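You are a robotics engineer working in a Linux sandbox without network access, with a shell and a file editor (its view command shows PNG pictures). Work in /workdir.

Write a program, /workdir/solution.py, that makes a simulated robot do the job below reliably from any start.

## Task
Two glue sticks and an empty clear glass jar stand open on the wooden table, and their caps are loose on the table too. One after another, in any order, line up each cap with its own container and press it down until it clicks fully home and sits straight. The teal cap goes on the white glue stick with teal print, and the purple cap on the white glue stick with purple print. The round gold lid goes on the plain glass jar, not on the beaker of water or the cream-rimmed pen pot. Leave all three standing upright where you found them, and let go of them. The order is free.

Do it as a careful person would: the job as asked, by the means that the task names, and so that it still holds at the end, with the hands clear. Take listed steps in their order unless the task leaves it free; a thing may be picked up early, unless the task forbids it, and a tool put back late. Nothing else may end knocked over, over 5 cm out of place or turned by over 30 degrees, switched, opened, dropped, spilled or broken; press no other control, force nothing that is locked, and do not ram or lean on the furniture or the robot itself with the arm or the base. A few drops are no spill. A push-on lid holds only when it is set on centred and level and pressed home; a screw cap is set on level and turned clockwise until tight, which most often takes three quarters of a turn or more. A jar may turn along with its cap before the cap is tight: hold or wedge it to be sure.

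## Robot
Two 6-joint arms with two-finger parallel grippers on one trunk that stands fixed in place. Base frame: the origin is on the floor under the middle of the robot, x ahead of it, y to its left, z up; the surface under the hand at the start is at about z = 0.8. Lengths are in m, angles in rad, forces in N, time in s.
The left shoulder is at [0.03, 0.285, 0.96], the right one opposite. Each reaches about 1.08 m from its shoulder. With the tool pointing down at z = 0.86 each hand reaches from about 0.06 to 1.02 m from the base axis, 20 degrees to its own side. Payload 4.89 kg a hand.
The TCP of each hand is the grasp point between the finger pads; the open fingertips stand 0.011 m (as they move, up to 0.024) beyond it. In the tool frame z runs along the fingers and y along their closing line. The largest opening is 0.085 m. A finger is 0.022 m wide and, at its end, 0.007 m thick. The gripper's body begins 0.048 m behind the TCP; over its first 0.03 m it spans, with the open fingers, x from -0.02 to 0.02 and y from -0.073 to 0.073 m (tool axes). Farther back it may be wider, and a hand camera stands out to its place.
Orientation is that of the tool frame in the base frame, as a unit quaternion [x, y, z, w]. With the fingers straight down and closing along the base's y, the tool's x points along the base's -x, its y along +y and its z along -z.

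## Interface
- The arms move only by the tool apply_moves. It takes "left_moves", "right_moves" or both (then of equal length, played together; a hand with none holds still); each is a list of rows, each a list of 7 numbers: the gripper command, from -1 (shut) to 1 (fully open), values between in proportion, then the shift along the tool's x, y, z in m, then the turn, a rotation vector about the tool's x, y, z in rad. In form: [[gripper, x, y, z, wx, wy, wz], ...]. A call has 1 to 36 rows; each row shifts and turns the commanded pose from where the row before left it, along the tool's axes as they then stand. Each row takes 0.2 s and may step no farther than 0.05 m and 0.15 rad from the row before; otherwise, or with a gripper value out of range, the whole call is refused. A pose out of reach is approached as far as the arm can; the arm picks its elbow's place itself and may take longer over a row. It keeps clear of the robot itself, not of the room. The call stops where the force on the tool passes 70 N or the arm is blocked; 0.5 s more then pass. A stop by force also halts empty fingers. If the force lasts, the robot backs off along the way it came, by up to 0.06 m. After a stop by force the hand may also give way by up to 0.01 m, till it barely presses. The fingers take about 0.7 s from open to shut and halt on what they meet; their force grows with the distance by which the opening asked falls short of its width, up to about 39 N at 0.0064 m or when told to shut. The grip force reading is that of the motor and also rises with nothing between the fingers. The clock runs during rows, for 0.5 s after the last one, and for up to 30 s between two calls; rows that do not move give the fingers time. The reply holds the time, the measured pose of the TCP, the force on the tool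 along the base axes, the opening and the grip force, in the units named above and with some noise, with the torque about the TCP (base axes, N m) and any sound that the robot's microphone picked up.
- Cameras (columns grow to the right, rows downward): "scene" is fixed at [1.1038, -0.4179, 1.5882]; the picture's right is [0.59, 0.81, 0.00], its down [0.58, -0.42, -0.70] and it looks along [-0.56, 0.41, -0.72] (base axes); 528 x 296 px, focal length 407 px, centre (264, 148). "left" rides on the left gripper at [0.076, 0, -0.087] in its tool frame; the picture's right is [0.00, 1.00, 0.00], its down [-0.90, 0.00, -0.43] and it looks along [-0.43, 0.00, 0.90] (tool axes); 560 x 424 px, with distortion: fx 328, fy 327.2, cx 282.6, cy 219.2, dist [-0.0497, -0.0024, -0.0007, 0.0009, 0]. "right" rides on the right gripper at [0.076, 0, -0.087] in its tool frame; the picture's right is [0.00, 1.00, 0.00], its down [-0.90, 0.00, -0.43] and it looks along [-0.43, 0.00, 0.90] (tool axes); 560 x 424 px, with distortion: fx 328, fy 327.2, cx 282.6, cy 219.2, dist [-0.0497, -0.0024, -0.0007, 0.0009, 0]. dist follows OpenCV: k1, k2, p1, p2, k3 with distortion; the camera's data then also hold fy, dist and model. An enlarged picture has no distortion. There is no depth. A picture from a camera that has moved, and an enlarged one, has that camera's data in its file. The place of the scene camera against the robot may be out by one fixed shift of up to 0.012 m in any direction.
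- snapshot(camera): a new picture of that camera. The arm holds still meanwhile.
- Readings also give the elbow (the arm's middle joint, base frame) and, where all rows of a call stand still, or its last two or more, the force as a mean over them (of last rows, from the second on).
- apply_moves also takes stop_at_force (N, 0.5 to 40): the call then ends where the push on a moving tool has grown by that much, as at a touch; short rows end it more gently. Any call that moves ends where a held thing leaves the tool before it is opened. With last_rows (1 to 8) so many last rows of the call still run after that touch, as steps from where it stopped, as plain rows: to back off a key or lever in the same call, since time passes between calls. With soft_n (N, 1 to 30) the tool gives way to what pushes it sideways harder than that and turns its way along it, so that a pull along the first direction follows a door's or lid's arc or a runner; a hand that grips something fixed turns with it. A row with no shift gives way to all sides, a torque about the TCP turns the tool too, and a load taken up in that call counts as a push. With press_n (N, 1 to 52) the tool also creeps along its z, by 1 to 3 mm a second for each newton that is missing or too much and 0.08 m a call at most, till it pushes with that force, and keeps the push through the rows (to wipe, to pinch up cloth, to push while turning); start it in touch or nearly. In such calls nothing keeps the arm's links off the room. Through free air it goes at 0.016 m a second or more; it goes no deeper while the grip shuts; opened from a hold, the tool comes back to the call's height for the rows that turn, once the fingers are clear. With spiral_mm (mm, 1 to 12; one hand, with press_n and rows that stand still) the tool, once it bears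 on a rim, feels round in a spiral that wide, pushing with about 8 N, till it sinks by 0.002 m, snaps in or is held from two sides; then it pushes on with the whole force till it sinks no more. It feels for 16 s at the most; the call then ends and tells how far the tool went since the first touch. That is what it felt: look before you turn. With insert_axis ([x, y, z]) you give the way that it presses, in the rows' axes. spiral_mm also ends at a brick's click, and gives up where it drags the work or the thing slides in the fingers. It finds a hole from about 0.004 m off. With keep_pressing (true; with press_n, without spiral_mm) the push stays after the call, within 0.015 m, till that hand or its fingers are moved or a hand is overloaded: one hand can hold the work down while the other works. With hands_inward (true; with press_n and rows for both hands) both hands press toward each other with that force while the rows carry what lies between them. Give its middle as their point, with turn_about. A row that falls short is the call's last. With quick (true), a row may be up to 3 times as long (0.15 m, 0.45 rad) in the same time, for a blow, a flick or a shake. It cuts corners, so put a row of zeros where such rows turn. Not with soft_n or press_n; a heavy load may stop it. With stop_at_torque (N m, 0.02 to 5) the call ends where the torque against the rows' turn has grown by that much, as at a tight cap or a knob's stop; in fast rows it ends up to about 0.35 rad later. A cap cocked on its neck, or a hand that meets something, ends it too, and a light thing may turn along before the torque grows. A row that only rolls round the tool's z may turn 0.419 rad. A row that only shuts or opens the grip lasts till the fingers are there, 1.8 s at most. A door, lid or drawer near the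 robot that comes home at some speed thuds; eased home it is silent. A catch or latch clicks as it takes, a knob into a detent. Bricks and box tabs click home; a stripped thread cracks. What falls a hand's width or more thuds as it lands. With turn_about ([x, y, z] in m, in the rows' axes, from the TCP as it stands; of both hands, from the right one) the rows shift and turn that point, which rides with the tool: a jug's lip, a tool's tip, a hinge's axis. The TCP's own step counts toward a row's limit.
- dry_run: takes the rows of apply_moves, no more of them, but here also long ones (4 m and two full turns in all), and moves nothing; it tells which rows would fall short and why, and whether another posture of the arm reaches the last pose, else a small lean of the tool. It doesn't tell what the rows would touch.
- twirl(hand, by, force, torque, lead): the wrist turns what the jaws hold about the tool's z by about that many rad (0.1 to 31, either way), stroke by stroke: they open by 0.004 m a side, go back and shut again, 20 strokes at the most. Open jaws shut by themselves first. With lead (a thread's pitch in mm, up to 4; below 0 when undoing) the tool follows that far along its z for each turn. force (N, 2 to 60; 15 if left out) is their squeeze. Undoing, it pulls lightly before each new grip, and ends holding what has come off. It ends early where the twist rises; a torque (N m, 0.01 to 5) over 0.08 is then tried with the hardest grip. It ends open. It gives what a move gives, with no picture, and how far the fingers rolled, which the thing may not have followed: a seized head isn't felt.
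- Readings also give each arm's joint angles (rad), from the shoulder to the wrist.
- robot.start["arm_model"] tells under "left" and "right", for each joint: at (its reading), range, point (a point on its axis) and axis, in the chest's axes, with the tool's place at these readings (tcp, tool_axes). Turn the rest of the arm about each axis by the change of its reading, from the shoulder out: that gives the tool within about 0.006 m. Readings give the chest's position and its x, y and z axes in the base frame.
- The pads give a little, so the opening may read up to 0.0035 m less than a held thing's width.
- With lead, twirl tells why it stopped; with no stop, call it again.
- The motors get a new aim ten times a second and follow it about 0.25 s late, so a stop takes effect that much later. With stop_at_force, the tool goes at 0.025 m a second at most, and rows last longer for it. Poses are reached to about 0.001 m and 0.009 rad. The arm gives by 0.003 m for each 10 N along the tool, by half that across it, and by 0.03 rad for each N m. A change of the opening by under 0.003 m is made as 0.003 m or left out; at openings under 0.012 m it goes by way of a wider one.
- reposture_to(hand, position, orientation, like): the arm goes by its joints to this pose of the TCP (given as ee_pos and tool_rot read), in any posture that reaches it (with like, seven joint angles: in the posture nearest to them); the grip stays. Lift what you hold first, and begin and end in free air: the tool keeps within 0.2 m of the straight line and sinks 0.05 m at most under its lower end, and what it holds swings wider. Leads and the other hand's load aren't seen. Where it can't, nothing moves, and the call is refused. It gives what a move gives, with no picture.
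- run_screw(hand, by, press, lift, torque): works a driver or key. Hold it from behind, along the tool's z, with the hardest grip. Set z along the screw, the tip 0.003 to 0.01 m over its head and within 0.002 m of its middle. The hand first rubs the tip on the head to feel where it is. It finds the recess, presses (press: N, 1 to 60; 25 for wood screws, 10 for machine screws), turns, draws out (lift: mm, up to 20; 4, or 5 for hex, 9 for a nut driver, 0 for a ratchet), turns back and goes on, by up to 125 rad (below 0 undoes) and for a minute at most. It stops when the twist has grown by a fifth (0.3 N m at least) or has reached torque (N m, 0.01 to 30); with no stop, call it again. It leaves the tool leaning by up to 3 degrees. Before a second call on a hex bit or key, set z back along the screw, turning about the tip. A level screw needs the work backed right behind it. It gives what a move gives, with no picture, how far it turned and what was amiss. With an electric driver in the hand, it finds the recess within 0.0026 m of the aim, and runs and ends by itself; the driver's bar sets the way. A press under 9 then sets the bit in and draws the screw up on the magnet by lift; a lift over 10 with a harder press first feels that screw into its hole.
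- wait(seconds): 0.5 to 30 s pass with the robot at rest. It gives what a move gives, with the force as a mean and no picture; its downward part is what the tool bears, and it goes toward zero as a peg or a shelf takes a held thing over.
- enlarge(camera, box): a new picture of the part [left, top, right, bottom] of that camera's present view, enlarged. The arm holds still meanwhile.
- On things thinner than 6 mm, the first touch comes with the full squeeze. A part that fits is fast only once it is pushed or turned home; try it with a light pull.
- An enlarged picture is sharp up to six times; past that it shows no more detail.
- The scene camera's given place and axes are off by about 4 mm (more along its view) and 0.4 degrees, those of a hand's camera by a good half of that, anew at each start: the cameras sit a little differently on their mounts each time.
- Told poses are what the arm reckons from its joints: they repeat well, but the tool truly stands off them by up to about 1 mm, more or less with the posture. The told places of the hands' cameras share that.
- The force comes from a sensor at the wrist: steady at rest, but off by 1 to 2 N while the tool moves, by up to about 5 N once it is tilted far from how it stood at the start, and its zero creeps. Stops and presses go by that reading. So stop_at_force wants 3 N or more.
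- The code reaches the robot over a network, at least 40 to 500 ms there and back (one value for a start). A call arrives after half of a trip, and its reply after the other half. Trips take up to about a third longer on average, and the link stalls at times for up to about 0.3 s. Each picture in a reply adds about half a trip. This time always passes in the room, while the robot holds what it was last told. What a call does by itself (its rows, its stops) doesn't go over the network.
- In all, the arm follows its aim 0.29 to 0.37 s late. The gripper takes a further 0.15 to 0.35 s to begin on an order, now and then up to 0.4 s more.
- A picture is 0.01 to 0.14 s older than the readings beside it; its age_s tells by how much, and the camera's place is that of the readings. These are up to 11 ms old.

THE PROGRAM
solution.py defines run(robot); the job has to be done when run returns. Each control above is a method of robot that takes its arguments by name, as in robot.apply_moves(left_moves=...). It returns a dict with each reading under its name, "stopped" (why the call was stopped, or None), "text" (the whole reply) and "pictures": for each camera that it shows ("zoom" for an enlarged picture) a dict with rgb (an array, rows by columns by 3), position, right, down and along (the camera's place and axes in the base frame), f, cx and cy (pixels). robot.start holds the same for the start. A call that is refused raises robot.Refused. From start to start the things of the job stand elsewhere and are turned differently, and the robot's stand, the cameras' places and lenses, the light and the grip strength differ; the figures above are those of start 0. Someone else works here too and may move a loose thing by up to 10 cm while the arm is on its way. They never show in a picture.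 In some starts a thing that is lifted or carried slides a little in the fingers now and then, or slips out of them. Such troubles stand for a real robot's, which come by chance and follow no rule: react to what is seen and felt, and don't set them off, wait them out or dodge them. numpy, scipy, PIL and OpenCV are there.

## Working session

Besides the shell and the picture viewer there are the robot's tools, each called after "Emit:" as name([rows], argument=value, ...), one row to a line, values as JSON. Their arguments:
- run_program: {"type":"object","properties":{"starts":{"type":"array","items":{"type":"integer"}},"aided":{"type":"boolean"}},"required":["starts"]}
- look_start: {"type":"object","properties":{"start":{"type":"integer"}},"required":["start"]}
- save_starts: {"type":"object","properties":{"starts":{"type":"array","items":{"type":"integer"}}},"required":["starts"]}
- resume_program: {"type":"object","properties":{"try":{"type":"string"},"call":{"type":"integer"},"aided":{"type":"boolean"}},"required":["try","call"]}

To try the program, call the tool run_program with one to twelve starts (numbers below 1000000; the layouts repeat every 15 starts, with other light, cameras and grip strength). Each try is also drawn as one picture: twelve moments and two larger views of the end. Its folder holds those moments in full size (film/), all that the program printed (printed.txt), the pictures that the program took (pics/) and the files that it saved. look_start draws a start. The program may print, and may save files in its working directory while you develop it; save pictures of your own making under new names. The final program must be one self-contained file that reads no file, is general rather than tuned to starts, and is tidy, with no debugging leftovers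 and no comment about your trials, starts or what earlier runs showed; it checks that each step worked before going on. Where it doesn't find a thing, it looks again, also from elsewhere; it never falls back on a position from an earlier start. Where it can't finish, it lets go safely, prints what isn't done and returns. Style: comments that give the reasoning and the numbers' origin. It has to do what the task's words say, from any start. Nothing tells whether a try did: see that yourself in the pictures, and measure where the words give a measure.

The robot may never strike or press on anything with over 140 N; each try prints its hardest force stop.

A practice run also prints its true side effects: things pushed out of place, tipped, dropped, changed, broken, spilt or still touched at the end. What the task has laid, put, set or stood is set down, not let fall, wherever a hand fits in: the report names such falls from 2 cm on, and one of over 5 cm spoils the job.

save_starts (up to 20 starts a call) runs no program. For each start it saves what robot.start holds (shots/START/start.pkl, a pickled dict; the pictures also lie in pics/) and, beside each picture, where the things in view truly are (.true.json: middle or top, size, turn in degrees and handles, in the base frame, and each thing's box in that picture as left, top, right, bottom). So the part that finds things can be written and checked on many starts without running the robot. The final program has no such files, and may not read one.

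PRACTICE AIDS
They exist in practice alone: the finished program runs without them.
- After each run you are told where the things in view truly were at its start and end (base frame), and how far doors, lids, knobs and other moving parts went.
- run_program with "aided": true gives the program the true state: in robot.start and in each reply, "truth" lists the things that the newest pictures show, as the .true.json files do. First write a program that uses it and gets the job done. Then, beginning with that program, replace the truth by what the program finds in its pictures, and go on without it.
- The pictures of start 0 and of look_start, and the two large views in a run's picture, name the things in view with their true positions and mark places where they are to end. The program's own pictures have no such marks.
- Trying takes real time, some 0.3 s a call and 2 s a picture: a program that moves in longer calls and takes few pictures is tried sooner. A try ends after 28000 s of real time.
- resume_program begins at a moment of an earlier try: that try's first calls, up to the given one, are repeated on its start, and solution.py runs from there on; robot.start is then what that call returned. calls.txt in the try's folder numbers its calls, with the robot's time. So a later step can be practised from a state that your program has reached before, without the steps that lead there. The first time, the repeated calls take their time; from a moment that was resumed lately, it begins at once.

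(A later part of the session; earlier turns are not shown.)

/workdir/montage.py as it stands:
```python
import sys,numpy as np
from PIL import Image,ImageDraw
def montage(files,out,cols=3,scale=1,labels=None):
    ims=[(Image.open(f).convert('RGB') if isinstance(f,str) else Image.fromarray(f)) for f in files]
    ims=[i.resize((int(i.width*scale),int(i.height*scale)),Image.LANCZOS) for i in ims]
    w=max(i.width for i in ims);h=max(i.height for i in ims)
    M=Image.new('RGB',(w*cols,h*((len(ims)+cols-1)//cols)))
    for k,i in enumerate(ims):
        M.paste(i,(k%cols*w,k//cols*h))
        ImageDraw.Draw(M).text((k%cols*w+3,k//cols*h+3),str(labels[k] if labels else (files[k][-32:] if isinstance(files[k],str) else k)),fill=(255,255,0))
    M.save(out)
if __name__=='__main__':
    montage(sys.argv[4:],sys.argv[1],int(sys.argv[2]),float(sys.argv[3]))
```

```bash
cd /workdir && for s in 16 17 22 23; do echo == $s; grep -E "under|slid|rests|plan|grip" runs/022_start$s/log.txt | awk '/rests 8/{print a;print b;print c;print d;print;n=3;next} n>0{print;n--} {a=b;b=c;c=d;d=$0}' | cut -c1-110; done; grep -H -E "seat1 [0-9]+ 0\.[123]|seat2|jar [0-9]+ 0\.(2|3[0-4])|slid.*2\.99" runs/022*/log.txt | cut -c1-140
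```

```text
== 16
[197]     slid [ 0.15 -0.13 -0.1 ] foot [ 1.35 -0.13 31.56] z 0.11
[202]     slid [-0.32  0.34  0.06] foot [ 1.03  0.22 31.61] z 141.86
[207]  under 38 0.44 [ 0.14  0.12 -0.16] lean -0.0
[207]     slid [-0.14 -0.01 -0.23] foot [ 0.89  0.21 31.39] z 93.48
[212]   rests 81.8 [0. 0. 0.] [-0.2 -0.8  1.1]
[217]  under 40 0.45 [-0.1  -0.08 -0.17] lean -0.0
[217]     slid [ 0.35 -0.3   0.17] foot [ 1.24 -0.09 31.56] z 93.5
[225]   rests 63.5 [0. 0. 0.] [-0.2 -0.8  1.2]
== 17
[189]     slid [-0.38 -0.33  0.6 ] foot [-1.26 -0.33 32.76] z -0.68
[197]     slid [-0.24  0.1   0.05] foot [-1.5  -0.23 32.81] z 141.87
[201]  under 38 0.45 [-0.34 -0.32 -0.45] lean -0.004
[201]     slid [0.11 0.55 0.1 ] foot [-1.39  0.32 32.91] z 94.28
[206]   rests 80.7 [0. 0. 0.] [0.  0.2 0.8]
[211]  under 40 0.45 [0.38 0.05 0.11] lean -0.004
[211]     slid [-0.34 -0.26 -0.22] foot [-1.73  0.06 32.69] z 93.8
[201]  under 38 0.45 [-0.34 -0.32 -0.45] lean -0.004
[201]     slid [0.11 0.55 0.1 ] foot [-1.39  0.32 32.91] z 94.28
[211]  under 40 0.45 [0.38 0.05 0.11] lean -0.004
[211]     slid [-0.34 -0.26 -0.22] foot [-1.73  0.06 32.69] z 93.8
[216]   rests 81.1 [0. 0. 0.] [-0.1  0.6  0.5]
[220]  under 42 0.44 [-0.05  0.04  0.1 ] lean -0.004
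[220]     slid [0.14 0.2  0.2 ] foot [-1.6   0.26 32.89] z 93.7
[229]   rests 62.9 [ 0.4 -0.3  0. ] [-0.3  0.4  1.1]
== 22
[291]     slid [-0.05 -0.65  0.06] foot [ 0.04 -0.65 31.41] z 0.05
[296]     slid [-0.16  0.01 -0.03] foot [-0.12 -0.64 31.38] z 141.48
[301]  under 55 0.51 [ 0.09 -0.05 -0.07] lean 0.002
[301]     slid [ 0.22  0.22 -0.07] foot [ 0.1  -0.42 31.3 ] z 92.35
[306]   rests 81.1 [0. 0. 0.] [0.2 0.1 0.6]
[311]  under 57 0.51 [ 0.01  0.04 -0.13] lean 0.002
[311]     slid [-0.12 -0.23 -0.11] foot [-0.02 -0.65 31.19] z 93.97
[301]  under 55 0.51 [ 0.09 -0.05 -0.07] lean 0.002
[301]     slid [ 0.22  0.22 -0.07] foot [ 0.1  -0.42 31.3 ] z 92.35
[311]  under 57 0.51 [ 0.01  0.04 -0.13] lean 0.002
[311]     slid [-0.12 -0.23 -0.11] foot [-0.02 -0.65 31.19] z 93.97
[316]   rests 82.7 [0. 0. 0.] [-0.1  0.1  0.6]
[320]  under 59 0.51 [-0.04 -0.04 -0.23] lean 0.002
[320]     slid [0.06 0.3  0.09] foot [ 0.04 -0.35 31.28] z 92.97
[329]   rests 62.7 [ 0.5 -0.1  0. ] [0.5 0.  0.4]
== 23
[276]     slid [ 0.03 -0.57  0.1 ] foot [-0.14 -0.57 32.09] z -0.04
[282]     slid [-0.52  0.36  0.35] foot [-0.66 -0.2  32.44] z 142.81
[286]  under 56 0.47 [-0.23 -0.15 -0.11] lean 0.002
[286]     slid [ 0.27  0.26 -0.29] foot [-0.38  0.06 32.15] z 93.11
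[291]   rests 81.6 [0. 0. 0.] [-0.1  0.1  0.7]
[296]  under 58 0.46 [ 0.12 -0.18 -0.17] lean 0.002
[296]     slid [ 0.05 -0.62  0.19] foot [-0.33 -0.56 32.35] z 93.41
[305]   rests 63.2 [0. 0. 0.] [0.1 0.4 1.3]
runs/022_start18/log.txt:[73]  sight left jar 11 0.34 [745.21 154.25 800.47] [0. 0. 1.]
runs/022_start18/log.txt:[145]  sight left jar 23 0.31 [744.8  152.97 795.87] [0. 0. 1.]
runs/022_start19/log.txt:[158]  sight right jar 25 0.28 [750.81  84.37 797.05] [0. 0. 1.]
runs/022_start21/log.txt:[196]  sight right jar 25 0.33 [825.17 117.57 808.28] [0. 0. 1.]
runs/022_start21/log.txt:[196]    seat1 26 0.19 [ 0.76 -0.51  6.23] [-68.  25.]
runs/022_start21/log.txt:[196]    seat2 27 0.59 [-0.7   0.35 -7.99] [-14.   5.]
runs/022_start29/log.txt:[243]     slid [ 0.04 -0.14 -2.99] foot [-0.7  -0.45 28.99] z 147.12
```

```bash
cd /workdir && python3 montage.py v/m.png 2 1 runs/022_start21/fit025.jpg runs/022_start19/fit025.jpg runs/022_start18/fit023.jpg runs/022_start18/fit011.jpg; grep -A6 -E "jar 25 |jar 23 |jar 11 " runs/022_start{21,19,18}/log.txt | grep -E "sight.*jar|learn jar" | cut -c1-120
```

```text
runs/022_start21/log.txt:[98]  sight left jar 11 0.43 [825.82 117.71 800.42] [0. 0. 1.]
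runs/022_start21/log.txt-[98]    learn jar False [-2.52  1.37  0.1 ] 1.0
runs/022_start21/log.txt:[184]  sight left jar 23 0.4 [826.44 115.79 798.43] [0. 0. 1.]
runs/022_start21/log.txt-[184]    learn jar False [ 0.16  0.02 -0.66] 0.4
runs/022_start21/log.txt:[196]  sight right jar 25 0.33 [825.17 117.57 808.28] [0. 0. 1.]
runs/022_start21/log.txt-[196]    learn jar False [825.17 117.57   6.86] 146615.0
runs/022_start21/log.txt-[196]    learn jar True [0.   0.   6.86] 33.7
runs/022_start19/log.txt:[147]  sight left jar 23 0.44 [748.36  82.52 801.74] [0. 0. 1.]
runs/022_start19/log.txt-[147]    learn jar False [-0.28  0.3   1.22] 2.7
runs/022_start19/log.txt:[158]  sight right jar 25 0.28 [750.81  84.37 797.05] [0. 0. 1.]
runs/022_start19/log.txt-[158]    learn jar False [750.81  84.37  -1.39] 122430.5
runs/022_start19/log.txt-[158]    learn jar True [ 0.    0.   -1.39] 1.2
runs/022_start18/log.txt:[73]  sight left jar 11 0.34 [745.21 154.25 800.47] [0. 0. 1.]
runs/022_start18/log.txt-[73]    learn jar False [-0.13  2.55  0.42] 1.1
runs/022_start18/log.txt:[145]  sight left jar 23 0.31 [744.8  152.97 795.87] [0. 0. 1.]
runs/022_start18/log.txt-[145]    learn jar False [ 0.95 -0.11 -3.31] 9.5
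runs/022_start18/log.txt:[149]  sight left jar 25 0.42 [743.92 152.92 799.23] [0. 0. 1.]
runs/022_start18/log.txt-[149]    learn jar False [-0.02 -0.06  0.17] 0.1
```

View /workdir/v/m.png

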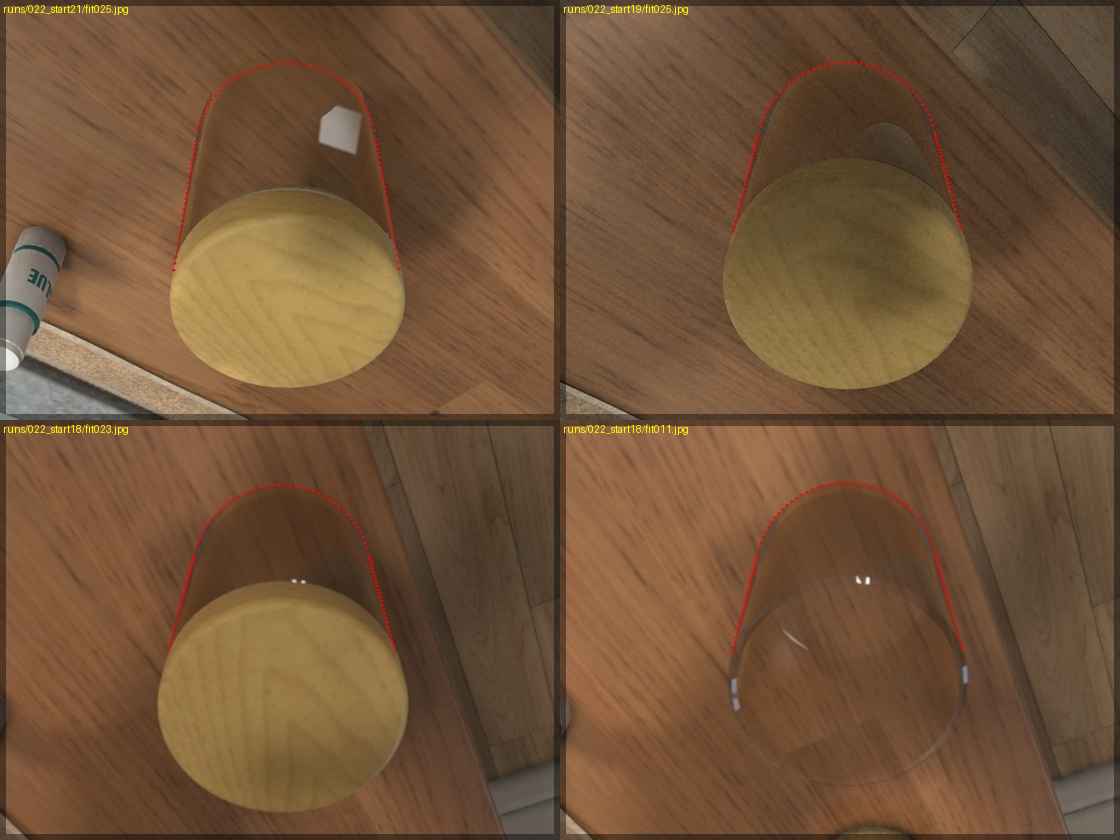

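```bash
cd /workdir && cat src/a_model.py src/b_vision.py
```

```text
"""Puts the caps on two glue sticks and the lid on a glass jar.

All six things are bodies of revolution of known size, so they are found and measured by
fitting their outlines to pictures from the hand cameras. Each cover (cap or lid) is picked
up, measured in the fingers, centred over its container, slid on until it meets its catch,
let go, and pressed home with the shut fingertips. Lengths are in m unless marked.
"""
from contextlib import suppress
from dataclasses import dataclass, field
from functools import lru_cache

import cv2
import numpy as np
from scipy.ndimage import maximum_filter
from scipy.spatial.transform import Rotation

UP = np.array([0.0, 0.0, 1.0])
FLAT = np.array([1.0, 1.0, 0.0])
TABLE = 0.8          # as given; each camera refines it from the things standing on it
OPEN = 0.085         # largest opening of the jaws
CARRY = TABLE + 0.175   # TCP height at which a held cap clears the lidded jar by 2 cm
LOOK = TABLE + 0.24     # TCP height that also clears bottles and other tall clutter
SURVEY = TABLE + 0.3    # from here a cap is still some 20 px wide
SWINGS = np.arange(-10, 11) * 0.25    # turns of the hand against the arm, within the wrist's range


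class Setback(Exception):
    """A step did not work out; the pair is begun anew from what is then seen."""


def outline_mm(*rows):
    """Edges of a body of revolution, given in mm above its foot and from its axis.

    ('near' | 'far' | 'all', height, radius, rounding, samples) is that part of a circle as
    the camera sees it; ('side', from height, radius, to height, samples) the two flanks.
    """
    return tuple((part, z / 1000, r / 1000, more / 1000, n) for part, z, r, more, n in rows)


@dataclass(frozen=True)
class Cover:
    radius: float
    height: float
    outline: tuple
    crown: tuple      # the edges that still stand out once it is on its container
    grip: float       # height above the foot at which the pads take it
    inset: float      # how far behind the fingertips that spot lies
    opening: float    # of the jaws, to come down around it
    sidle: float      # how far off centre the hand comes down and goes up


@dataclass(frozen=True)
class Container:
    radius: float
    height: float
    outline: tuple
    covered: tuple    # the edges that still show with the cover on or just above it
    mouth: float      # a cover whose foot gets lower than this is properly in or on
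    home: float       # height of the cover's foot once it has clicked home


# Sizes are measured from enlarged pictures of the things. The lid is as wide as the open
# jaws, so they come down where it is narrower and slide along to its middle.
CAP_CROWN = outline_mm(('side', 6, 12.46, 33, 30), ('far', 33.7, 11.45, 1, 36))
CAP = Cover(0.0125, 0.035, outline_mm(('near', 0, 12.46, 0, 30)) + CAP_CROWN, CAP_CROWN,
            grip=0.020, inset=0.012, opening=0.045, sidle=0.0)
# A cap on its side, reckoned from its middle toward the end that the camera sees.
CAP_LYING = outline_mm(('near', -17.3, 12.3, 0, 24), ('side', -16, 12.46, 16, 40),
                       ('all', 17.3, 12.3, 0, 44))
LID_CROWN = outline_mm(
    ('near', 10.7, 42.43, 0, 40), ('side', 11, 42.45, 22, 10), ('far', 22.6, 40, 2.5, 60))
LID = Cover(0.0425, 0.025, LID_CROWN, LID_CROWN,
            grip=0.018, inset=0.0045, opening=OPEN, sidle=0.028)
STICK_BODY = outline_mm(
    ('near', 1, 12.53, 0, 16), ('side', 2, 12.55, 13, 8), ('side', 21, 12.26, 56, 26),
    ('near', 59, 12.12, 0, 20))
STICK = Container(0.0125, 0.0875, STICK_BODY + outline_mm(
    ('near', 61.5, 10.24, 0, 18), ('side', 63, 10.25, 81, 16), ('far', 86, 9.06, 0, 20)),
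    covered=STICK_BODY, mouth=0.077, home=0.062)
JAR_BODY = outline_mm(('near', 3.9, 42.3, 0, 40), ('side', 8, 42.35, 101, 50))
JAR = Container(0.0425, 0.1042, JAR_BODY + outline_mm(
    ('all', 104.2, 42.35, 0, 50), ('all', 104.2, 39.35, 0, 40)),
    covered=JAR_BODY, mouth=0.0975, home=0.095)


@dataclass(eq=False)
class Thing:
    name: str
    kind: object
    tint: str
    foot: np.ndarray = None    # lowest point under its middle, base frame; None if not found
    axis: np.ndarray = field(default_factory=UP.copy)    # of a cover: toward its closed end
    place: np.ndarray = None   # of a cover: where it first stood, hence a flat, free spot
    cover: object = None       # of a container: the cap or lid that belongs on it
    seat: object = None        # of a container: how that cover was last seen to sit on it

    @property
    def lying(self):
        return abs(self.axis[2]) < 0.5

    @property
    def upright(self):
        return self.axis[2] > 0.5

    @property
    def capped(self):
        """Whether its cover is on it centred and level, so that it can be pressed home.

        A lid that hangs on one side of the rim is 4 mm high and 0.12 rad off level.
        """
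        return bool(self.seat and length(self.seat.foot * FLAT) < 0.002
                    and length(self.seat.axis * FLAT) < 0.05
                    and self.kind.home + self.seat.foot[2] < self.kind.mouth + 0.002)


def turn(vector):
    return cv2.Rodrigues(np.asarray(vector, float))[0]


def unit(v):
    return v / np.maximum(np.linalg.norm(v, axis=-1, keepdims=True), 1e-12)


def length(v):
    return float(np.linalg.norm(v))


def wrapped(angle, near):
    return near + (angle - near + np.pi) % (2 * np.pi) - np.pi


def ramp(x, low, high):
    return np.clip((x - low) / (high - low), 0, 1)


def ring(radius, z, count=8):
    angles = np.arange(count) * 2 * np.pi / count
    return np.c_[radius * np.cos(angles), radius * np.sin(angles), np.full(count, z)]


def grid(*spans):
    """All combinations of the given values, one in each row of the last axis."""
    return np.stack(np.meshgrid(*spans, indexing='ij'), -1)


def around(reach, step):
    n = int(round(reach / step))
    return np.arange(-n, n + 1) * step


def hoop(middle, axis, radius, count):
    return middle + ring(radius, 0, count)[:, :2] @ np.linalg.svd(axis[None])[2][1:]


def hull(kind, foot, axis=UP, margin=0.0):
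    """Points on the two end circles of the cylinder that encloses a thing."""
    circle = hoop(foot, axis, kind.radius + margin, 16)
    return np.r_[circle, circle + kind.height * axis]


def fingertip(opening):
    """Tool z of the fingertips: they swing on 57 mm links, from 0.011 (open) to 0.024."""
    return np.sqrt(0.0572 ** 2 - (opening / 2 - 0.005) ** 2) - 0.033


def hand_boxes(opening):
    """The hand as boxes (x, y and z ranges, tool frame), from its data and its pictures."""
    tip, half = fingertip(opening), opening / 2
    finger = [((-0.011, 0.011), (half, half + 0.007), (tip - 0.038, tip)),
              ((-0.011, 0.011), (half, half + 0.014), (tip - 0.042, tip - 0.006)),
              ((-0.02, 0.02), (half, half + 0.031), (-0.06, tip - 0.04))]
    return finger + [(x, (-y[1], -y[0]), z) for x, y, z in finger] + [
        ((-0.02, 0.02), (-0.073, 0.073), (-0.1, -0.048)),     # palm and knuckles
        ((-0.055, 0.045), (-0.04, 0.04), (-0.2, -0.083)),     # wrist
        ((0.045, 0.1), (-0.022, 0.022), (-0.115, -0.083))]    # camera


@lru_cache
def hand_points(opening):
    """Points that fill the hand, and the camera's line of sight to what the hand holds."""
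    boxes = [grid(*(np.linspace(a, b, 2 + int((b - a) / 0.015)) for a, b in box)).reshape(-1, 3)
             for box in hand_boxes(opening)]
    sight = [np.linspace([0.076, 0, -0.087], [0.015, y, 0.02], 16) for y in (-0.012, 0, 0.012)]
    return np.concatenate(boxes + sight)


# ---------------------------------------------------------------------------- pictures

def sample(image, pixels):
    """The image at the given pixels (any shape, two dimensions at least), 0 outside."""
    pixels = pixels.astype(np.float32)
    flat = pixels.reshape(-1, pixels.shape[-2], 2)
    parts = [cv2.remap(image, flat[i:i + 30000], None, cv2.INTER_LINEAR)
             for i in range(0, len(flat), 30000)]
    return np.concatenate(parts).reshape(*pixels.shape[:-1], -1)


@dataclass
class Fit:
    foot: np.ndarray
    axis: np.ndarray
    spread: np.ndarray    # covariance of the foot
    quality: float        # 0.35 to 0.6 on the real thing, under 0.15 beside it

    @property
    def good(self):
        return self.quality > 0.2


class Picture:
    """An undistorted picture with the camera that took it."""

    def __init__(self, data, shift=np.zeros(3), twist=np.zeros(3)):
        rgb, self.f = data['rgb'], data['f']
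        self.centre = np.array([data['cx'], data['cy']]) - 0.5
        self.eye = np.array(data['position']) + shift
        self.axes = np.array([data['right'], data['down'], data['along']]) @ turn(twist).T
        if 'dist' in data:
            cx, cy = self.centre
            lens, ideal = (np.array([[self.f, 0, cx], [0, fy, cy], [0, 0, 1]])
                           for fy in (data['fy'], self.f))
            rgb = cv2.undistort(rgb, lens, np.array(data['dist'], float), None, ideal)
        self.rgb = rgb  #DBG
        # In logarithms an edge or a colour is the same in light and shade; the 25 keeps
        # the grain of dark parts from counting.
        self.log = cv2.GaussianBlur(np.log(rgb.astype(np.float32) + 25), (0, 0), 0.8)
        self.free = np.zeros(rgb.shape[:2], np.float32)
        self.free[6:-6, 6:-6] = 1
        self.fields, self.tints = {}, None

    def project(self, points):
        c = (points - self.eye) @ self.axes.T
        return self.centre + self.f * c[..., :2] / np.maximum(c[..., 2:], 0.01)

    def at(self, image, points):
        return sample(image, self.project(points))[..., 0]

    def hide(self, points):
        """Marks what lies behind the convex body with these corners as unseen."""
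        corners = cv2.convexHull(np.clip(self.project(points), -2e4, 2e4).astype(np.int32))
        cv2.fillConvexPoly(self.free, corners, 0)

    def tint(self, name):
        """How well each pixel fits a colour, 0 to 1.

        Colours are taken against the picture's median, the wooden table, which cancels the
        camera's cast. Each ramp runs from just beyond the wood to the thing's own value.
        """
        if self.tints is None:
            r, g, b = np.moveaxis(self.log - np.median(self.log[self.free > 0], 0), -1, 0)
            green, blue, light = 2 * g - r - b, b - r, (r + g + b) / 3
            self.tints = {'purple': ramp(-green, 0.08, 0.4) * ramp(blue, 0, 0.2),
                          'teal': ramp(green, 0.08, 0.35) * ramp(blue, 0.2, 0.45),
                          'gold': ramp(green, 0.07, 0.17) * ramp(-blue, -0.3, -0.12),
                          'white': ramp(blue, 0, 0.25) * ramp(light, -0.3, 0.1)}
        return self.tints[name]

    def field(self, blur):
        """Edge direction (as doubled angle) at each pixel, less that of the surroundings.

        Scaling by the picture's own grain lets the faint edges of glass count as much as
        strong ones; subtracting the surroundings removes the lines of the wood.
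        """
        if blur not in self.fields:
            gx, gy = cv2.Sobel(self.log, -1, 1, 0), cv2.Sobel(self.log, -1, 0, 1)
            tensor = np.stack([gx * gx - gy * gy, 2 * gx * gy, gx * gx + gy * gy], -1).sum(2)
            tensor = cv2.GaussianBlur(tensor, (0, 0), 0.7)
            way = tensor[..., :2] / (tensor[..., 2:] + 3 * np.median(tensor[..., 2]) + 1e-6)
            self.fields[blur] = (cv2.GaussianBlur(way, (0, 0), blur)
                                 - cv2.GaussianBlur(way, (0, 0), 3 * blur + 5))
        return self.fields[blur]

    def contour(self, outline, foot, axis):
        """Samples along a thing's visible edges: points, pixels and the pixels' normals."""
        foot = np.asarray(foot)[..., None, :]
        toward = self.eye - foot
        toward = toward - (toward @ axis)[..., None] * axis
        away = np.linalg.norm(toward, axis=-1)
        u = unit(toward)
        v = np.cross(axis, u)
        points, tangents, rounding = [], [], []
        for part, z, radius, more, count in outline:
            graze = np.arccos(radius / np.maximum(away, radius))
            s = (np.arange(count) + 0.5) / count * 2 - 1
            angle = {'side': graze * np.sign(s), 'near': graze * s, 'all': np.pi * s + 0 * graze,
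                     'far': np.pi + (np.pi - graze) * s}[part][..., None]
            cos, sin = np.cos(angle), np.sin(angle)
            flank = part == 'side'
            heights = z + (more - z) * np.abs(s) * flank
            points.append(foot + heights[:, None] * axis + radius * (cos * u + sin * v))
            tangents.append(np.sign(sin) * axis if flank else cos * v - sin * u)
            rounding.append(np.full(count, 0 if flank else more))
        points, tangents = np.concatenate(points, -2), np.concatenate(tangents, -2)
        pixels = self.project(points)
        normals = unit(self.project(points + 1e-4 * tangents) - pixels)[..., ::-1] * [-1, 1]
        scale = self.f / np.maximum((points - self.eye) @ self.axes[2], 0.01)
        return points, pixels + normals * (np.concatenate(rounding) * scale)[..., None], normals

    def match(self, outline, feet, axis=UP, blur=1.0):
        """How well the outline lies on edges at each of the places; about 0 by chance."""
        _, pixels, normals = self.contour(outline, feet, axis)
        way, seen = sample(self.field(blur), pixels), sample(self.free, pixels)[..., 0]
        nx, ny = normals[..., 0], normals[..., 1]
        agree = way[..., 0] * (nx * nx - ny * ny) + way[..., 1] * 2 * nx * ny
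        return (agree * seen).sum(-1) / np.maximum(seen.sum(-1), 0.5 * seen.shape[-1])

    def nearest_edges(self, pixels, normals, reach):
        """For each sample, how far along its normal the edge lies (px), and its contrast."""
        steps = around(reach + 1, 0.5)
        line = pixels[:, None] + steps[:, None] * normals[:, None]
        along = (normals[:, ::-1] * [1, -1])[:, None]
        profile = np.mean([sample(self.log, line + k * along) for k in around(3, 1.5)], 0)
        slope = np.linalg.norm(profile[:, 2:] - profile[:, :-2], axis=-1)
        before, here, after, steps = slope[:, :-2], slope[:, 1:-1], slope[:, 2:], steps[2:-2]
        peaks = (here >= before) & (here > after)
        best = np.arange(len(pixels)), np.argmax(peaks * here * np.exp(-(steps / reach) ** 2), 1)
        a, b, c = before[best], here[best], after[best]
        shift = steps[best[1]] + 0.25 * peaks[best] * (a - c) / np.minimum(a - 2 * b + c, -1e-6)
        return shift, b * peaks[best] * sample(self.free, line)[..., 0].min(1)

    def fit(self, outline, foot, axis, shifts, tilts=()):
        """Moves an outline onto its edges by least squares.

        shifts and tilts are the ways in which it may move, each as long as is likely.
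        """
        ways = np.array([np.r_[s, 0, 0, 0] for s in shifts] + [np.r_[0, 0, 0, t] for t in tilts])
        gone = np.zeros(len(ways))
        for reach in (9, 9, 7, 7, 5, 4, 3, 3, 3):
            points, pixels, normals = self.contour(outline, foot, axis)
            shift, contrast = self.nearest_edges(pixels, normals, reach)
            off_axis = (normals * (pixels - self.centre)).sum(1) / self.f
            pull = np.c_[normals, -off_axis] @ self.axes
            pull *= (self.f / ((points - self.eye) @ self.axes[2]))[:, None]
            middle = points.mean(0)
            jacobian = np.c_[pull, np.cross(points - middle, pull)] @ ways.T
            # Edges under 3 % contrast and those far from the outline count less.
            weight = np.minimum(contrast / 0.03, 1) / (1 + (4 * shift / reach) ** 2)
            normal = jacobian.T @ (jacobian * weight[:, None]) + np.eye(len(ways))
            step = np.linalg.solve(normal, jacobian.T @ (weight * shift) - gone)
            gone += step
            move = step @ ways
            tilt = turn(move[3:])
            foot, axis = middle + move[:3] + tilt @ (foot - middle), tilt @ axis
        spread = ways[:, :3].T @ np.linalg.solve(normal, ways[:, :3])
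        return Fit(foot, axis, spread, float(self.match(outline, foot[None], axis)[0]))

    def search(self, outline, feet, axes, shifts, tilts=()):
        """The best fit from among the given places (1 mm apart) and axes.

        Soft shading can outdo a sharp edge in the blurred match, so the five best places
        are all fitted, and judged only then.
        """
        feet = feet.reshape(-1, 3)
        blur = round(max(1.0, 0.0005 * self.f / length(feet.mean(0) - self.eye)), 1)
        scores = np.array([self.match(outline, feet, axis, blur) for axis in axes])
        fits = []
        for _ in range(5):
            i, j = np.unravel_index(scores.argmax(), scores.shape)
            fits.append(self.fit(outline, feet[j], axes[i], shifts, tilts))
            scores[:, np.linalg.norm(feet - feet[j], axis=1) < 0.0018] = -1
        best = max(fits, key=lambda fit: fit.quality)
        dbg_fit(self, outline, best.foot, best.axis)  #DBG
        return best

    def cap(self, feet, shifts):
        """The fit to a cap that may stand on either end or lie on its side.

        None if there is none, or if it lies so that neither end shows.
        """
        fit = self.search(CAP.outline, feet, [UP], shifts)
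        end = fit.foot + UP * CAP.height
        toward = unit((self.eye - end) * FLAT)
        axes = [turn(UP * angle) @ toward for angle in around(1.5, 0.17)]
        lying = self.search(CAP_LYING, feet[::2, ::2] + UP * CAP.radius, axes, shifts, [0.1 * UP])
        if lying.quality > fit.quality:
            fit, end = lying, lying.foot + lying.axis * CAP.height / 2
            fit.foot = fit.foot - UP * CAP.radius
        # A closed end is evenly bright. At an open one the wall, from a radius of 10.8 mm on,
        # is a third or more brighter than the hollow.
        wall, within = (sample(self.log, self.project(hoop(end, fit.axis, r, 32))[None])[0].mean(1)
                        for r in (0.0114, 0.0092))
        dbg('   cap end', round(np.median(abs(wall - within)), 2), 'face', round(unit(self.eye - end) @ fit.axis, 2), 'lying', round(lying.quality, 2))  #DBG
        # Among so many poses, chance alone can reach a quality of 0.25.
        if fit.quality < 0.3 or unit(self.eye - end) @ fit.axis < 0.15:
            return None
        if np.median(abs(wall - within)) > 0.15:
            fit.axis = -fit.axis
        return fit

    def seat(self, container, foot):
        """The fit to the cover on a container, its foot taken from home; None if it's off."""
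        kind, cover = container.kind, container.cover.kind
        if not self.shows(container.cover.tint, foot + ring(0.5 * kind.radius, kind.height)):
            return None
        heights = np.arange(kind.home - 0.002, kind.height + 0.002, 0.001)
        shifts, tilts = 0.003 * np.eye(3), 0.05 * np.eye(3)[:2]
        # A cap that is on is kept upright by the neck inside it.
        fit = self.search(cover.crown, foot + grid([0], [0], heights), [UP], shifts,
                          tilts if cover is LID else ())
        dbg('   seat1', _LOG['n'], round(fit.quality, 2), mm(fit.foot - foot - UP * kind.home), mm(fit.axis[:2], 0))  #DBG
        if fit.quality < 0.4:     # it may hang on the edge, up to 0.3 rad askew
            feet = foot + grid(around(0.006, 0.002), around(0.006, 0.002), heights[::2])
            axes = unit(np.r_[[UP], ring(0.14, 1, 8), ring(0.28, 1, 14)])
            askew = self.search(cover.outline, feet, axes, shifts, tilts)
            dbg('   seat2', _LOG['n'], round(askew.quality, 2), mm(askew.foot - foot - UP * kind.home), mm(askew.axis[:2], 0))  #DBG
            if askew.quality > fit.quality + 0.08:
                fit = askew
        fit.foot = fit.foot - foot - UP * kind.home
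        return fit if fit.quality > 0.3 else None

    def shows(self, tint, points):
        """Whether most of the points have that colour.

        Green against red and blue hardly changes with light or camera: wood and white are
        near 0, the lid 0.2, teal over 0.4 and purple under -0.4.
        """
        pixels = self.project(points)[None]
        seen = sample(self.free, pixels)[0, :, 0] > 0.9
        if not seen.any():
            return False
        green = np.median(sample(self.log, pixels)[0, seen] @ [-1, 2, -1])
        dbg('   green', tint, round(green, 2))  #DBG
        return {'purple': green < -0.2, 'teal': green > 0.25, 'gold': 0.11 < green < 0.4}[tint]

    def evidence(self, thing, feet):
        """Signs in a wide picture that the thing stands at each of the places."""
        if thing.kind is JAR:
            sparse = [(*row[:4], row[4] // 4 * 2) for row in JAR.outline[:3]]
            return 5 * self.match(sparse, feet, blur=2.0)
        feet, tint = feet[:, None], self.tint(thing.tint)

        def share(image, offsets):
            return self.at(image, feet + offsets).mean(1)

        if thing.kind is LID:     # gold within its rim, and not outside
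            return (share(tint, np.r_[ring(0.032, 0.02), ring(0.012, 0.02, 3)])
                    - share(tint, ring(0.066, 0.014)))
        if thing.kind is CAP:     # a lone blob of its size, standing or lying
            disc = ring(1, 0)[:, :2] @ self.axes[:2]
            return (share(tint, 0.008 * disc + 0.016 * UP)
                    - 1.5 * share(tint, 0.034 * disc + 0.016 * UP))
        # A stick is a narrow white column with a coloured ring at its shoulder.
        front = unit((self.eye - feet) * FLAT)
        side, white = np.cross(UP, front), self.tint('white')
        column = np.outer([0.01, 0.03, 0.045, 0.075, 0.085], UP)
        beside = np.minimum(share(white, column + 0.02 * side), share(white, column - 0.02 * side))
        body = (share(white, column + 0.008 * front) - 0.5 * beside
                - share(tint, column[1:3] + 0.008 * front))
        arc = around(0.9, 0.45)[:, None]
        band = share(cv2.dilate(tint, np.ones((3, 3))),
                     0.0605 * UP + 0.0115 * (front * np.cos(arc) + side * np.sin(arc)))
        return np.clip(body, 0, 1) * (0.25 + 1.5 * np.minimum(band, 0.5))


def likely_places(pictures, thing, xs, ys):
    """Places on the table where wide pictures suggest the thing, the likeliest first."""
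    feet = grid(xs, ys, [TABLE])[:, :, 0]
    body = np.r_[ring(thing.kind.radius, 0, 3), ring(thing.kind.radius, thing.kind.height, 3)]
    total, weight = np.zeros(feet.shape[:2]), np.zeros(feet.shape[:2])
    for picture in pictures:
        seen = picture.at(picture.free, feet[:, :, None] + body).mean(-1) > 0.8
        if seen.any():
            # A view counts fully from 0.9 px per mm on.
            worth = np.minimum(picture.f / np.linalg.norm(feet[seen] - picture.eye, axis=1) / 900, 1)
            total[seen] += worth * picture.evidence(thing, feet[seen])
            weight[seen] += worth
    score = total / (weight + 0.7)     # so that several views outweigh a single one
    peaks = (score == maximum_filter(score, 13)) & (score > max(0.08, 0.3 * score.max()))
    order = np.argsort(-score[peaks])[:4]
    dbg('places', thing.name, [(*feet[peaks][i][:2].round(3).tolist(), round(score[peaks][i], 2)) for i in order])  #DBG
    return list(feet[peaks][order])
```

```bash
cd /workdir && cat src/c_arm.py; cat build.py; cat ed.py
```

```text
# -------------------------------------------------------------------------------- arms

class Pose:
    """A pose of the TCP with the jaws' closing line level.

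    At yaw 0 the jaws close along y. lean swings the fingers from straight down toward the
    heading; the camera rides on the other side.
    """

    def __init__(self, p, yaw, lean):
        self.p, self.yaw, self.lean = np.array(p, float), yaw, lean
        self.R = turn([0, 0, yaw]) @ turn([0, -lean, 0]) @ np.diag([-1.0, 1.0, -1.0])
        self.heading = np.array([np.cos(yaw), np.sin(yaw), 0.0])

    @classmethod
    def placing(cls, point, spot, yaw, lean):
        """The pose that puts a point of the tool frame on a spot in the room."""
        return cls(spot - cls(spot, yaw, lean).R @ point, yaw, lean)

    @classmethod
    def measured(cls, p, R, near=0.0):
        """A pose as read; of its yaws, a full turn apart, the one nearest to near."""
        pose = cls(p, wrapped(np.arctan2(-R[0, 1], R[1, 1]), near), np.arcsin(-R[2, 0]))
        pose.R = R
        return pose

    def shifted(self, shift):
        return Pose(self.p + shift, self.yaw, self.lean)

    def raised(self, z):
        return self.shifted(UP * max(0.0, z - self.p[2]))

    def toward(self, other, s):
        return Pose(self.p + s * (other.p - self.p), self.yaw + s * (other.yaw - self.yaw),
                    self.lean + s * (other.lean - self.lean))


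@dataclass
class Hold:
    """A cover in the fingers; foot and axis are in the tool frame."""
    thing: Thing
    foot: np.ndarray
    axis: np.ndarray
    rest: Pose                      # a pose at which it can be let go safely
    axis_bias: np.ndarray = None    # what a fit got wrong while it still stood on the table

    @property
    def lean(self):
        """The lean of the hand at which the cover is upright."""
        return np.arctan2(-self.axis[0], -self.axis[2])


class Arm:
    """Moves one arm. Rows are steps from the commanded pose, so that is tracked as aim."""

    def __init__(self, robot, name):
        self.robot, self.name, self.reading = robot, name, robot.start
        self.model = {k: np.array(v, float) for k, v in robot.start['arm_model'][name].items()}
        self.chest = np.array(robot.start['chest position'])
        self.base = self.chest + self.model['point'][0]
        self.opening, self.hold, self.clicks = OPEN, None, 0
        self.aim = Pose.measured(self.p, self.R)
        # Beside the trunk, where it is neither in the other arm's way nor over the work.
        self.parked = Pose([0.4, np.sign(self.base[1]) * 0.5, TABLE + 0.35], 0.0, 0.0)
        self.camera = Camera(self)

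    def read(self, what):
        return np.array(self.reading[f'{self.name}_{what}'])

    @property
    def p(self):
        return self.read('ee_pos')

    @property
    def R(self):
        return Rotation.from_quat(self.read('tool_rot')).as_matrix()

    @property
    def push(self):
        """Upward force on the tool."""
        return float(self.read('wrist_force')[2])

    def carried(self):
        """Foot and axis of the held cover in the base frame."""
        return self.p + self.R @ self.hold.foot, self.R @ self.hold.axis

    def bearing(self, spot):
        return float(np.arctan2(spot[1] - self.base[1], spot[0] - self.base[0]))

    def reaches(self, pose):
        """Inverse kinematics on the arm's model, with every joint 0.25 rad off its stops."""
        model = self.model
        low, high = model['range'].T
        spare = 0.25 * (high > low)
        angles = model['at'].copy()
        for _ in range(25):
            R, shift, axes, points = np.eye(3), np.zeros(3), [], []
            for axis, point, angle in zip(model['axis'], model['point'], angles - model['at']):
                axes.append(R @ axis)
                points.append(R @ point + shift)
                R = R @ turn(axis * angle)
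                shift = points[-1] - R @ point
            tcp = R @ model['tcp'] + shift
            spin = cv2.Rodrigues(pose.R @ (R @ model['tool_axes'].T).T)[0].ravel()
            error = np.r_[pose.p - self.chest - tcp, 0.3 * spin]
            if length(error) < 5e-4:
                return True
            jacobian = np.c_[np.cross(axes, tcp - np.array(points)), 0.3 * np.array(axes)].T
            step = jacobian.T @ np.linalg.solve(jacobian @ jacobian.T + 1e-5 * np.eye(6), error)
            step /= max(1.0, 2 * np.abs(step).max())
            angles = np.clip(angles + step, low + spare, high - spare)
        return False

    def send(self, rows, **options):
        """Plays rows; True if they ran to their end. Notes clicks and a lost cover."""
        grip, before = self.opening / OPEN * 2 - 1, self.p
        rows = [[grip, *map(float, row)] for row in rows]
        self.reading = self.robot.apply_moves(**{f'{self.name}_moves': rows}, **options)
        self.clicks += 'snap' in str(self.reading.get('heard'))
        dbg_reply(self)  #DBG
        if self.reading['stopped']:
            self.take_up_pose()
        if self.hold and not self.grips(self.hold.thing):
            lost, self.hold = self.hold.thing, None
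            lost.foot = (before + self.p) / 2 * FLAT + TABLE * UP
            raise Setback(f'the {lost.name} left the fingers')
        return not self.reading['stopped']

    def take_up_pose(self):
        """After a stop the robot's commanded pose is where the hand stands."""
        self.aim = Pose.measured(self.p, self.R, self.bearing(self.p))

    def grips(self, thing):
        # The pads give, so the opening may read up to 3.5 mm under the thing's width.
        return -0.004 < self.read('width') - 2 * thing.kind.radius < 0.002

    def move(self, goal, step=0.04, **options):
        """A straight move. Two still rows at its end let pose and force settle."""
        start = self.aim
        swing = abs(goal.yaw - start.yaw) + abs(goal.lean - start.lean)
        count = int(max(1, np.ceil(length(goal.p - start.p) / step), np.ceil(swing / 0.12)))
        way = [start] + [start.toward(goal, (i + 1) / count) for i in range(count)]
        rows = [np.r_[a.R.T @ (b.p - a.p), cv2.Rodrigues(a.R.T @ b.R)[0].ravel()]
                for a, b in zip(way, way[1:])] + [np.zeros(6)] * 2
        self.aim = goal
        return all(self.send(rows[i:i + 36], **options) for i in range(0, len(rows), 36))

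    def go(self, goal, **options):
        """A move through free air, which has to arrive."""
        for _ in range(3):
            if not self.move(goal, 0.025 if self.hold else 0.04, **options):
                raise Setback(f'the {self.name} hand met something on its way')
            # Poses are reached to about 1 mm and 0.009 rad; more means that aim is stale.
            if length(self.p - goal.p) < 0.003 and length(self.R - goal.R) < 0.025:
                return
            dbg('SHORT', mm(self.p - goal.p), length(self.R - goal.R))  #DBG
            self.take_up_pose()
        raise Setback(f'the {self.name} hand does not get there')

    def feel_to(self, goal):
        """A slow move close to things, which ends at a touch."""
        self.go(goal, stop_at_force=6)

    def travel(self, goal):
        """Goes to a pose at carrying height or above: up first, then across."""
        if self.aim.p[2] < CARRY - 0.002:
            self.go(self.aim.raised(CARRY))
        if length(goal.p - self.aim.p) + length(goal.R - self.aim.R) > 1e-4:
            self.go(goal)

    def lower(self, goal):
        """Goes straight to a goal below at 5 mm/s, until it bears on something with 4 N."""
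        start = self.aim
        if not self.move(goal, step=0.001, stop_at_force=4):
            # After such a touch the robot keeps its commanded pose on the line.
            self.aim = start.toward(goal, (self.p[2] - start.p[2]) / (goal.p[2] - start.p[2]))

    def nudge(self, shift):
        return self.move(self.aim.shifted(shift))

    def fingers(self, opening):
        if opening != self.opening:
            self.opening = opening
            self.send([np.zeros(6)])


class Camera:
    """An arm's camera, which calibrates itself on the things that it sees.

    Its mount is off by a few mm and mrad. A thing seen from two sides seems to be in two
    places then, and a Kalman filter takes the mount from that. Its state: the mount's shift
    (0-2) and twist (3-5) in the tool frame, the table's height (6), and for each thing seen
    x, y and its height over the table.
    """

    def __init__(self, arm):
        data = arm.robot.start['pictures'][arm.name]
        self.arm = arm
        self.at = (data['position'] - arm.p) @ arm.R
        self.axes = np.array([data['right'], data['down'], data['along']]) @ arm.R
        self.f, self.centre = data['f'], np.array([data['cx'], data['cy']])
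        self.size = np.array(data['rgb'].shape[1::-1])
        self.state = np.r_[np.zeros(6), TABLE]
        self.spread = np.diag(np.r_[[0.002] * 3, [0.003] * 3, 0.002] ** 2)
        self.slots = {}

    @property
    def table(self):
        return self.state[6]

    def develop(self, data, own_load):
        arm = self.arm
        picture = Picture(data, arm.R @ self.state[:3], arm.R @ self.state[3:6])
        if not own_load:
            for box in hand_boxes(float(arm.read('width')))[:6]:
                corners = grid(*(np.add(span, [-0.002, 0.002]) for span in box)).reshape(-1, 3)
                picture.hide(arm.p + corners @ arm.R.T)
            if arm.hold:
                picture.hide(hull(arm.hold.thing.kind, *arm.carried(), margin=0.001))
        return picture

    def wide(self):
        reply = self.arm.robot.snapshot(camera=self.arm.name)
        dbg_truth(reply)  #DBG
        return self.develop(reply['pictures'][self.arm.name], False)

    def close(self, points, own_load=False):
        """An enlarged picture of these points. own_load: the held cover is its subject."""
        c = ((points - self.arm.p) @ self.arm.R - self.at) @ self.axes.T
        pixels = self.centre + self.f * c[:, :2] / c[:, 2:]
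        low, high = pixels.min(0), pixels.max(0)
        half = self.size / 2 * np.clip(((high - low + 12) / self.size).max(), 1 / 6, 0.99)
        middle = np.clip((low + high) / 2, half, self.size - half)
        box = [int(v) for v in np.r_[middle - half, middle + half]]
        reply = self.arm.robot.enlarge(camera=self.arm.name, box=box)
        dbg_truth(reply)  #DBG
        return self.develop(reply['pictures']['zoom'], own_load)

    def viewpoint(self, spot, swing, height, slant=0.15):
        """A pose at that height from which the spot is seen, or None if out of reach.

        The spot lies slant rad from the fingers' direction: 0.15 is the part of the picture
        that a held lid leaves free. It is seen 25 degrees or more from the vertical, so that
        flanks show.
        """
        yaw = self.arm.bearing(spot) + swing
        for lean in 0.45 - slant + np.arange(0, 0.5, 0.15):
            R = Pose(spot, yaw, lean).R
            ray, eye = R @ [-np.sin(slant), 0, np.cos(slant)], R @ self.at
            pose = Pose(spot + ray * (height + eye[2] - spot[2]) / ray[2] - eye, yaw, lean)
            if self.arm.reaches(pose):
                return pose
        return None

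    def learn(self, thing, fit, picture):
        """Takes in a sighting of a standing thing and returns where its foot is."""
        if thing not in self.slots:
            self.slots[thing] = np.arange(3) + len(self.state)
            self.state, self.spread = np.r_[self.state, 0, 0, 0], np.pad(self.spread, (0, 3))
        slot, R = self.slots[thing], self.arm.R
        ray = fit.foot + UP * thing.kind.height / 2 - picture.eye
        effect = np.zeros((3, len(self.state)))
        effect[:, :3], effect[:, 3:6] = -R, -np.cross(R.T, ray).T
        effect[:, 6], effect[:, slot] = UP, np.eye(3)
        # The arm's own reckoning scatters by 0.25 mm, and distance from size by 0.3 %.
        noise = fit.spread + 0.00025 ** 2 * np.eye(3) + 0.003 ** 2 * np.outer(ray, ray)
        for anew in (False, True):
            if anew:    # it has been moved, or is seen for the first time
                self.state[slot] = fit.foot * FLAT
                self.spread[slot], self.spread[:, slot] = 0, 0
                self.spread[slot, slot] = np.array([0.05, 0.05, 0.0002]) ** 2
            surprise = fit.foot - self.state[slot] - UP * self.table
            scatter = effect @ self.spread @ effect.T + noise
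            odds = surprise @ np.linalg.solve(scatter, surprise)
            dbg('   learn', thing.name, anew, mm(surprise), round(odds, 1))  #DBG
            if odds < 20:
                gain = self.spread @ effect.T @ np.linalg.inv(scatter)
                self.state = self.state + gain @ surprise
                self.spread = self.spread - gain @ effect @ self.spread
                dbg('   mount', mm(self.state[:6], 1), mm(self.table), 'foot', mm(self.state[slot]))  #DBG
                return self.state[slot] + UP * self.table
        return fit.foot * FLAT + UP * max(fit.foot[2], self.table)    # on a mat or the like
import sys
final='final' in sys.argv
s=''.join(open(f'/workdir/src/{f}.py').read() for f in ('a_model','b_vision','c_arm','d_job'))
if final: s=''.join(l for l in s.splitlines(True) if '#DBG' not in l)
else:
    s+=open('/workdir/src/dbg.py').read()
    for a in sys.argv[1:]: s+=open(a).read()
open('/workdir/solution.py','w').write(s); compile(s,'solution.py','exec'); print(len(s.splitlines()),'lines')
A,B,C,D,E=('/workdir/src/%s.py'%f for f in('a_model','b_vision','c_arm','d_job','dbg'))
def sub(f,a,b):
    s=open(f).read(); assert s.count(a)==1,(f,s.count(a),a); open(f,'w').write(s.replace(a,b))
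def cut(f,a,b,new):
    s=open(f).read(); assert s.count(a)==1,(f,s.count(a),a); i=s.index(a); j=s.index(b,i); open(f,'w').write(s[:i]+new+s[j:])
```

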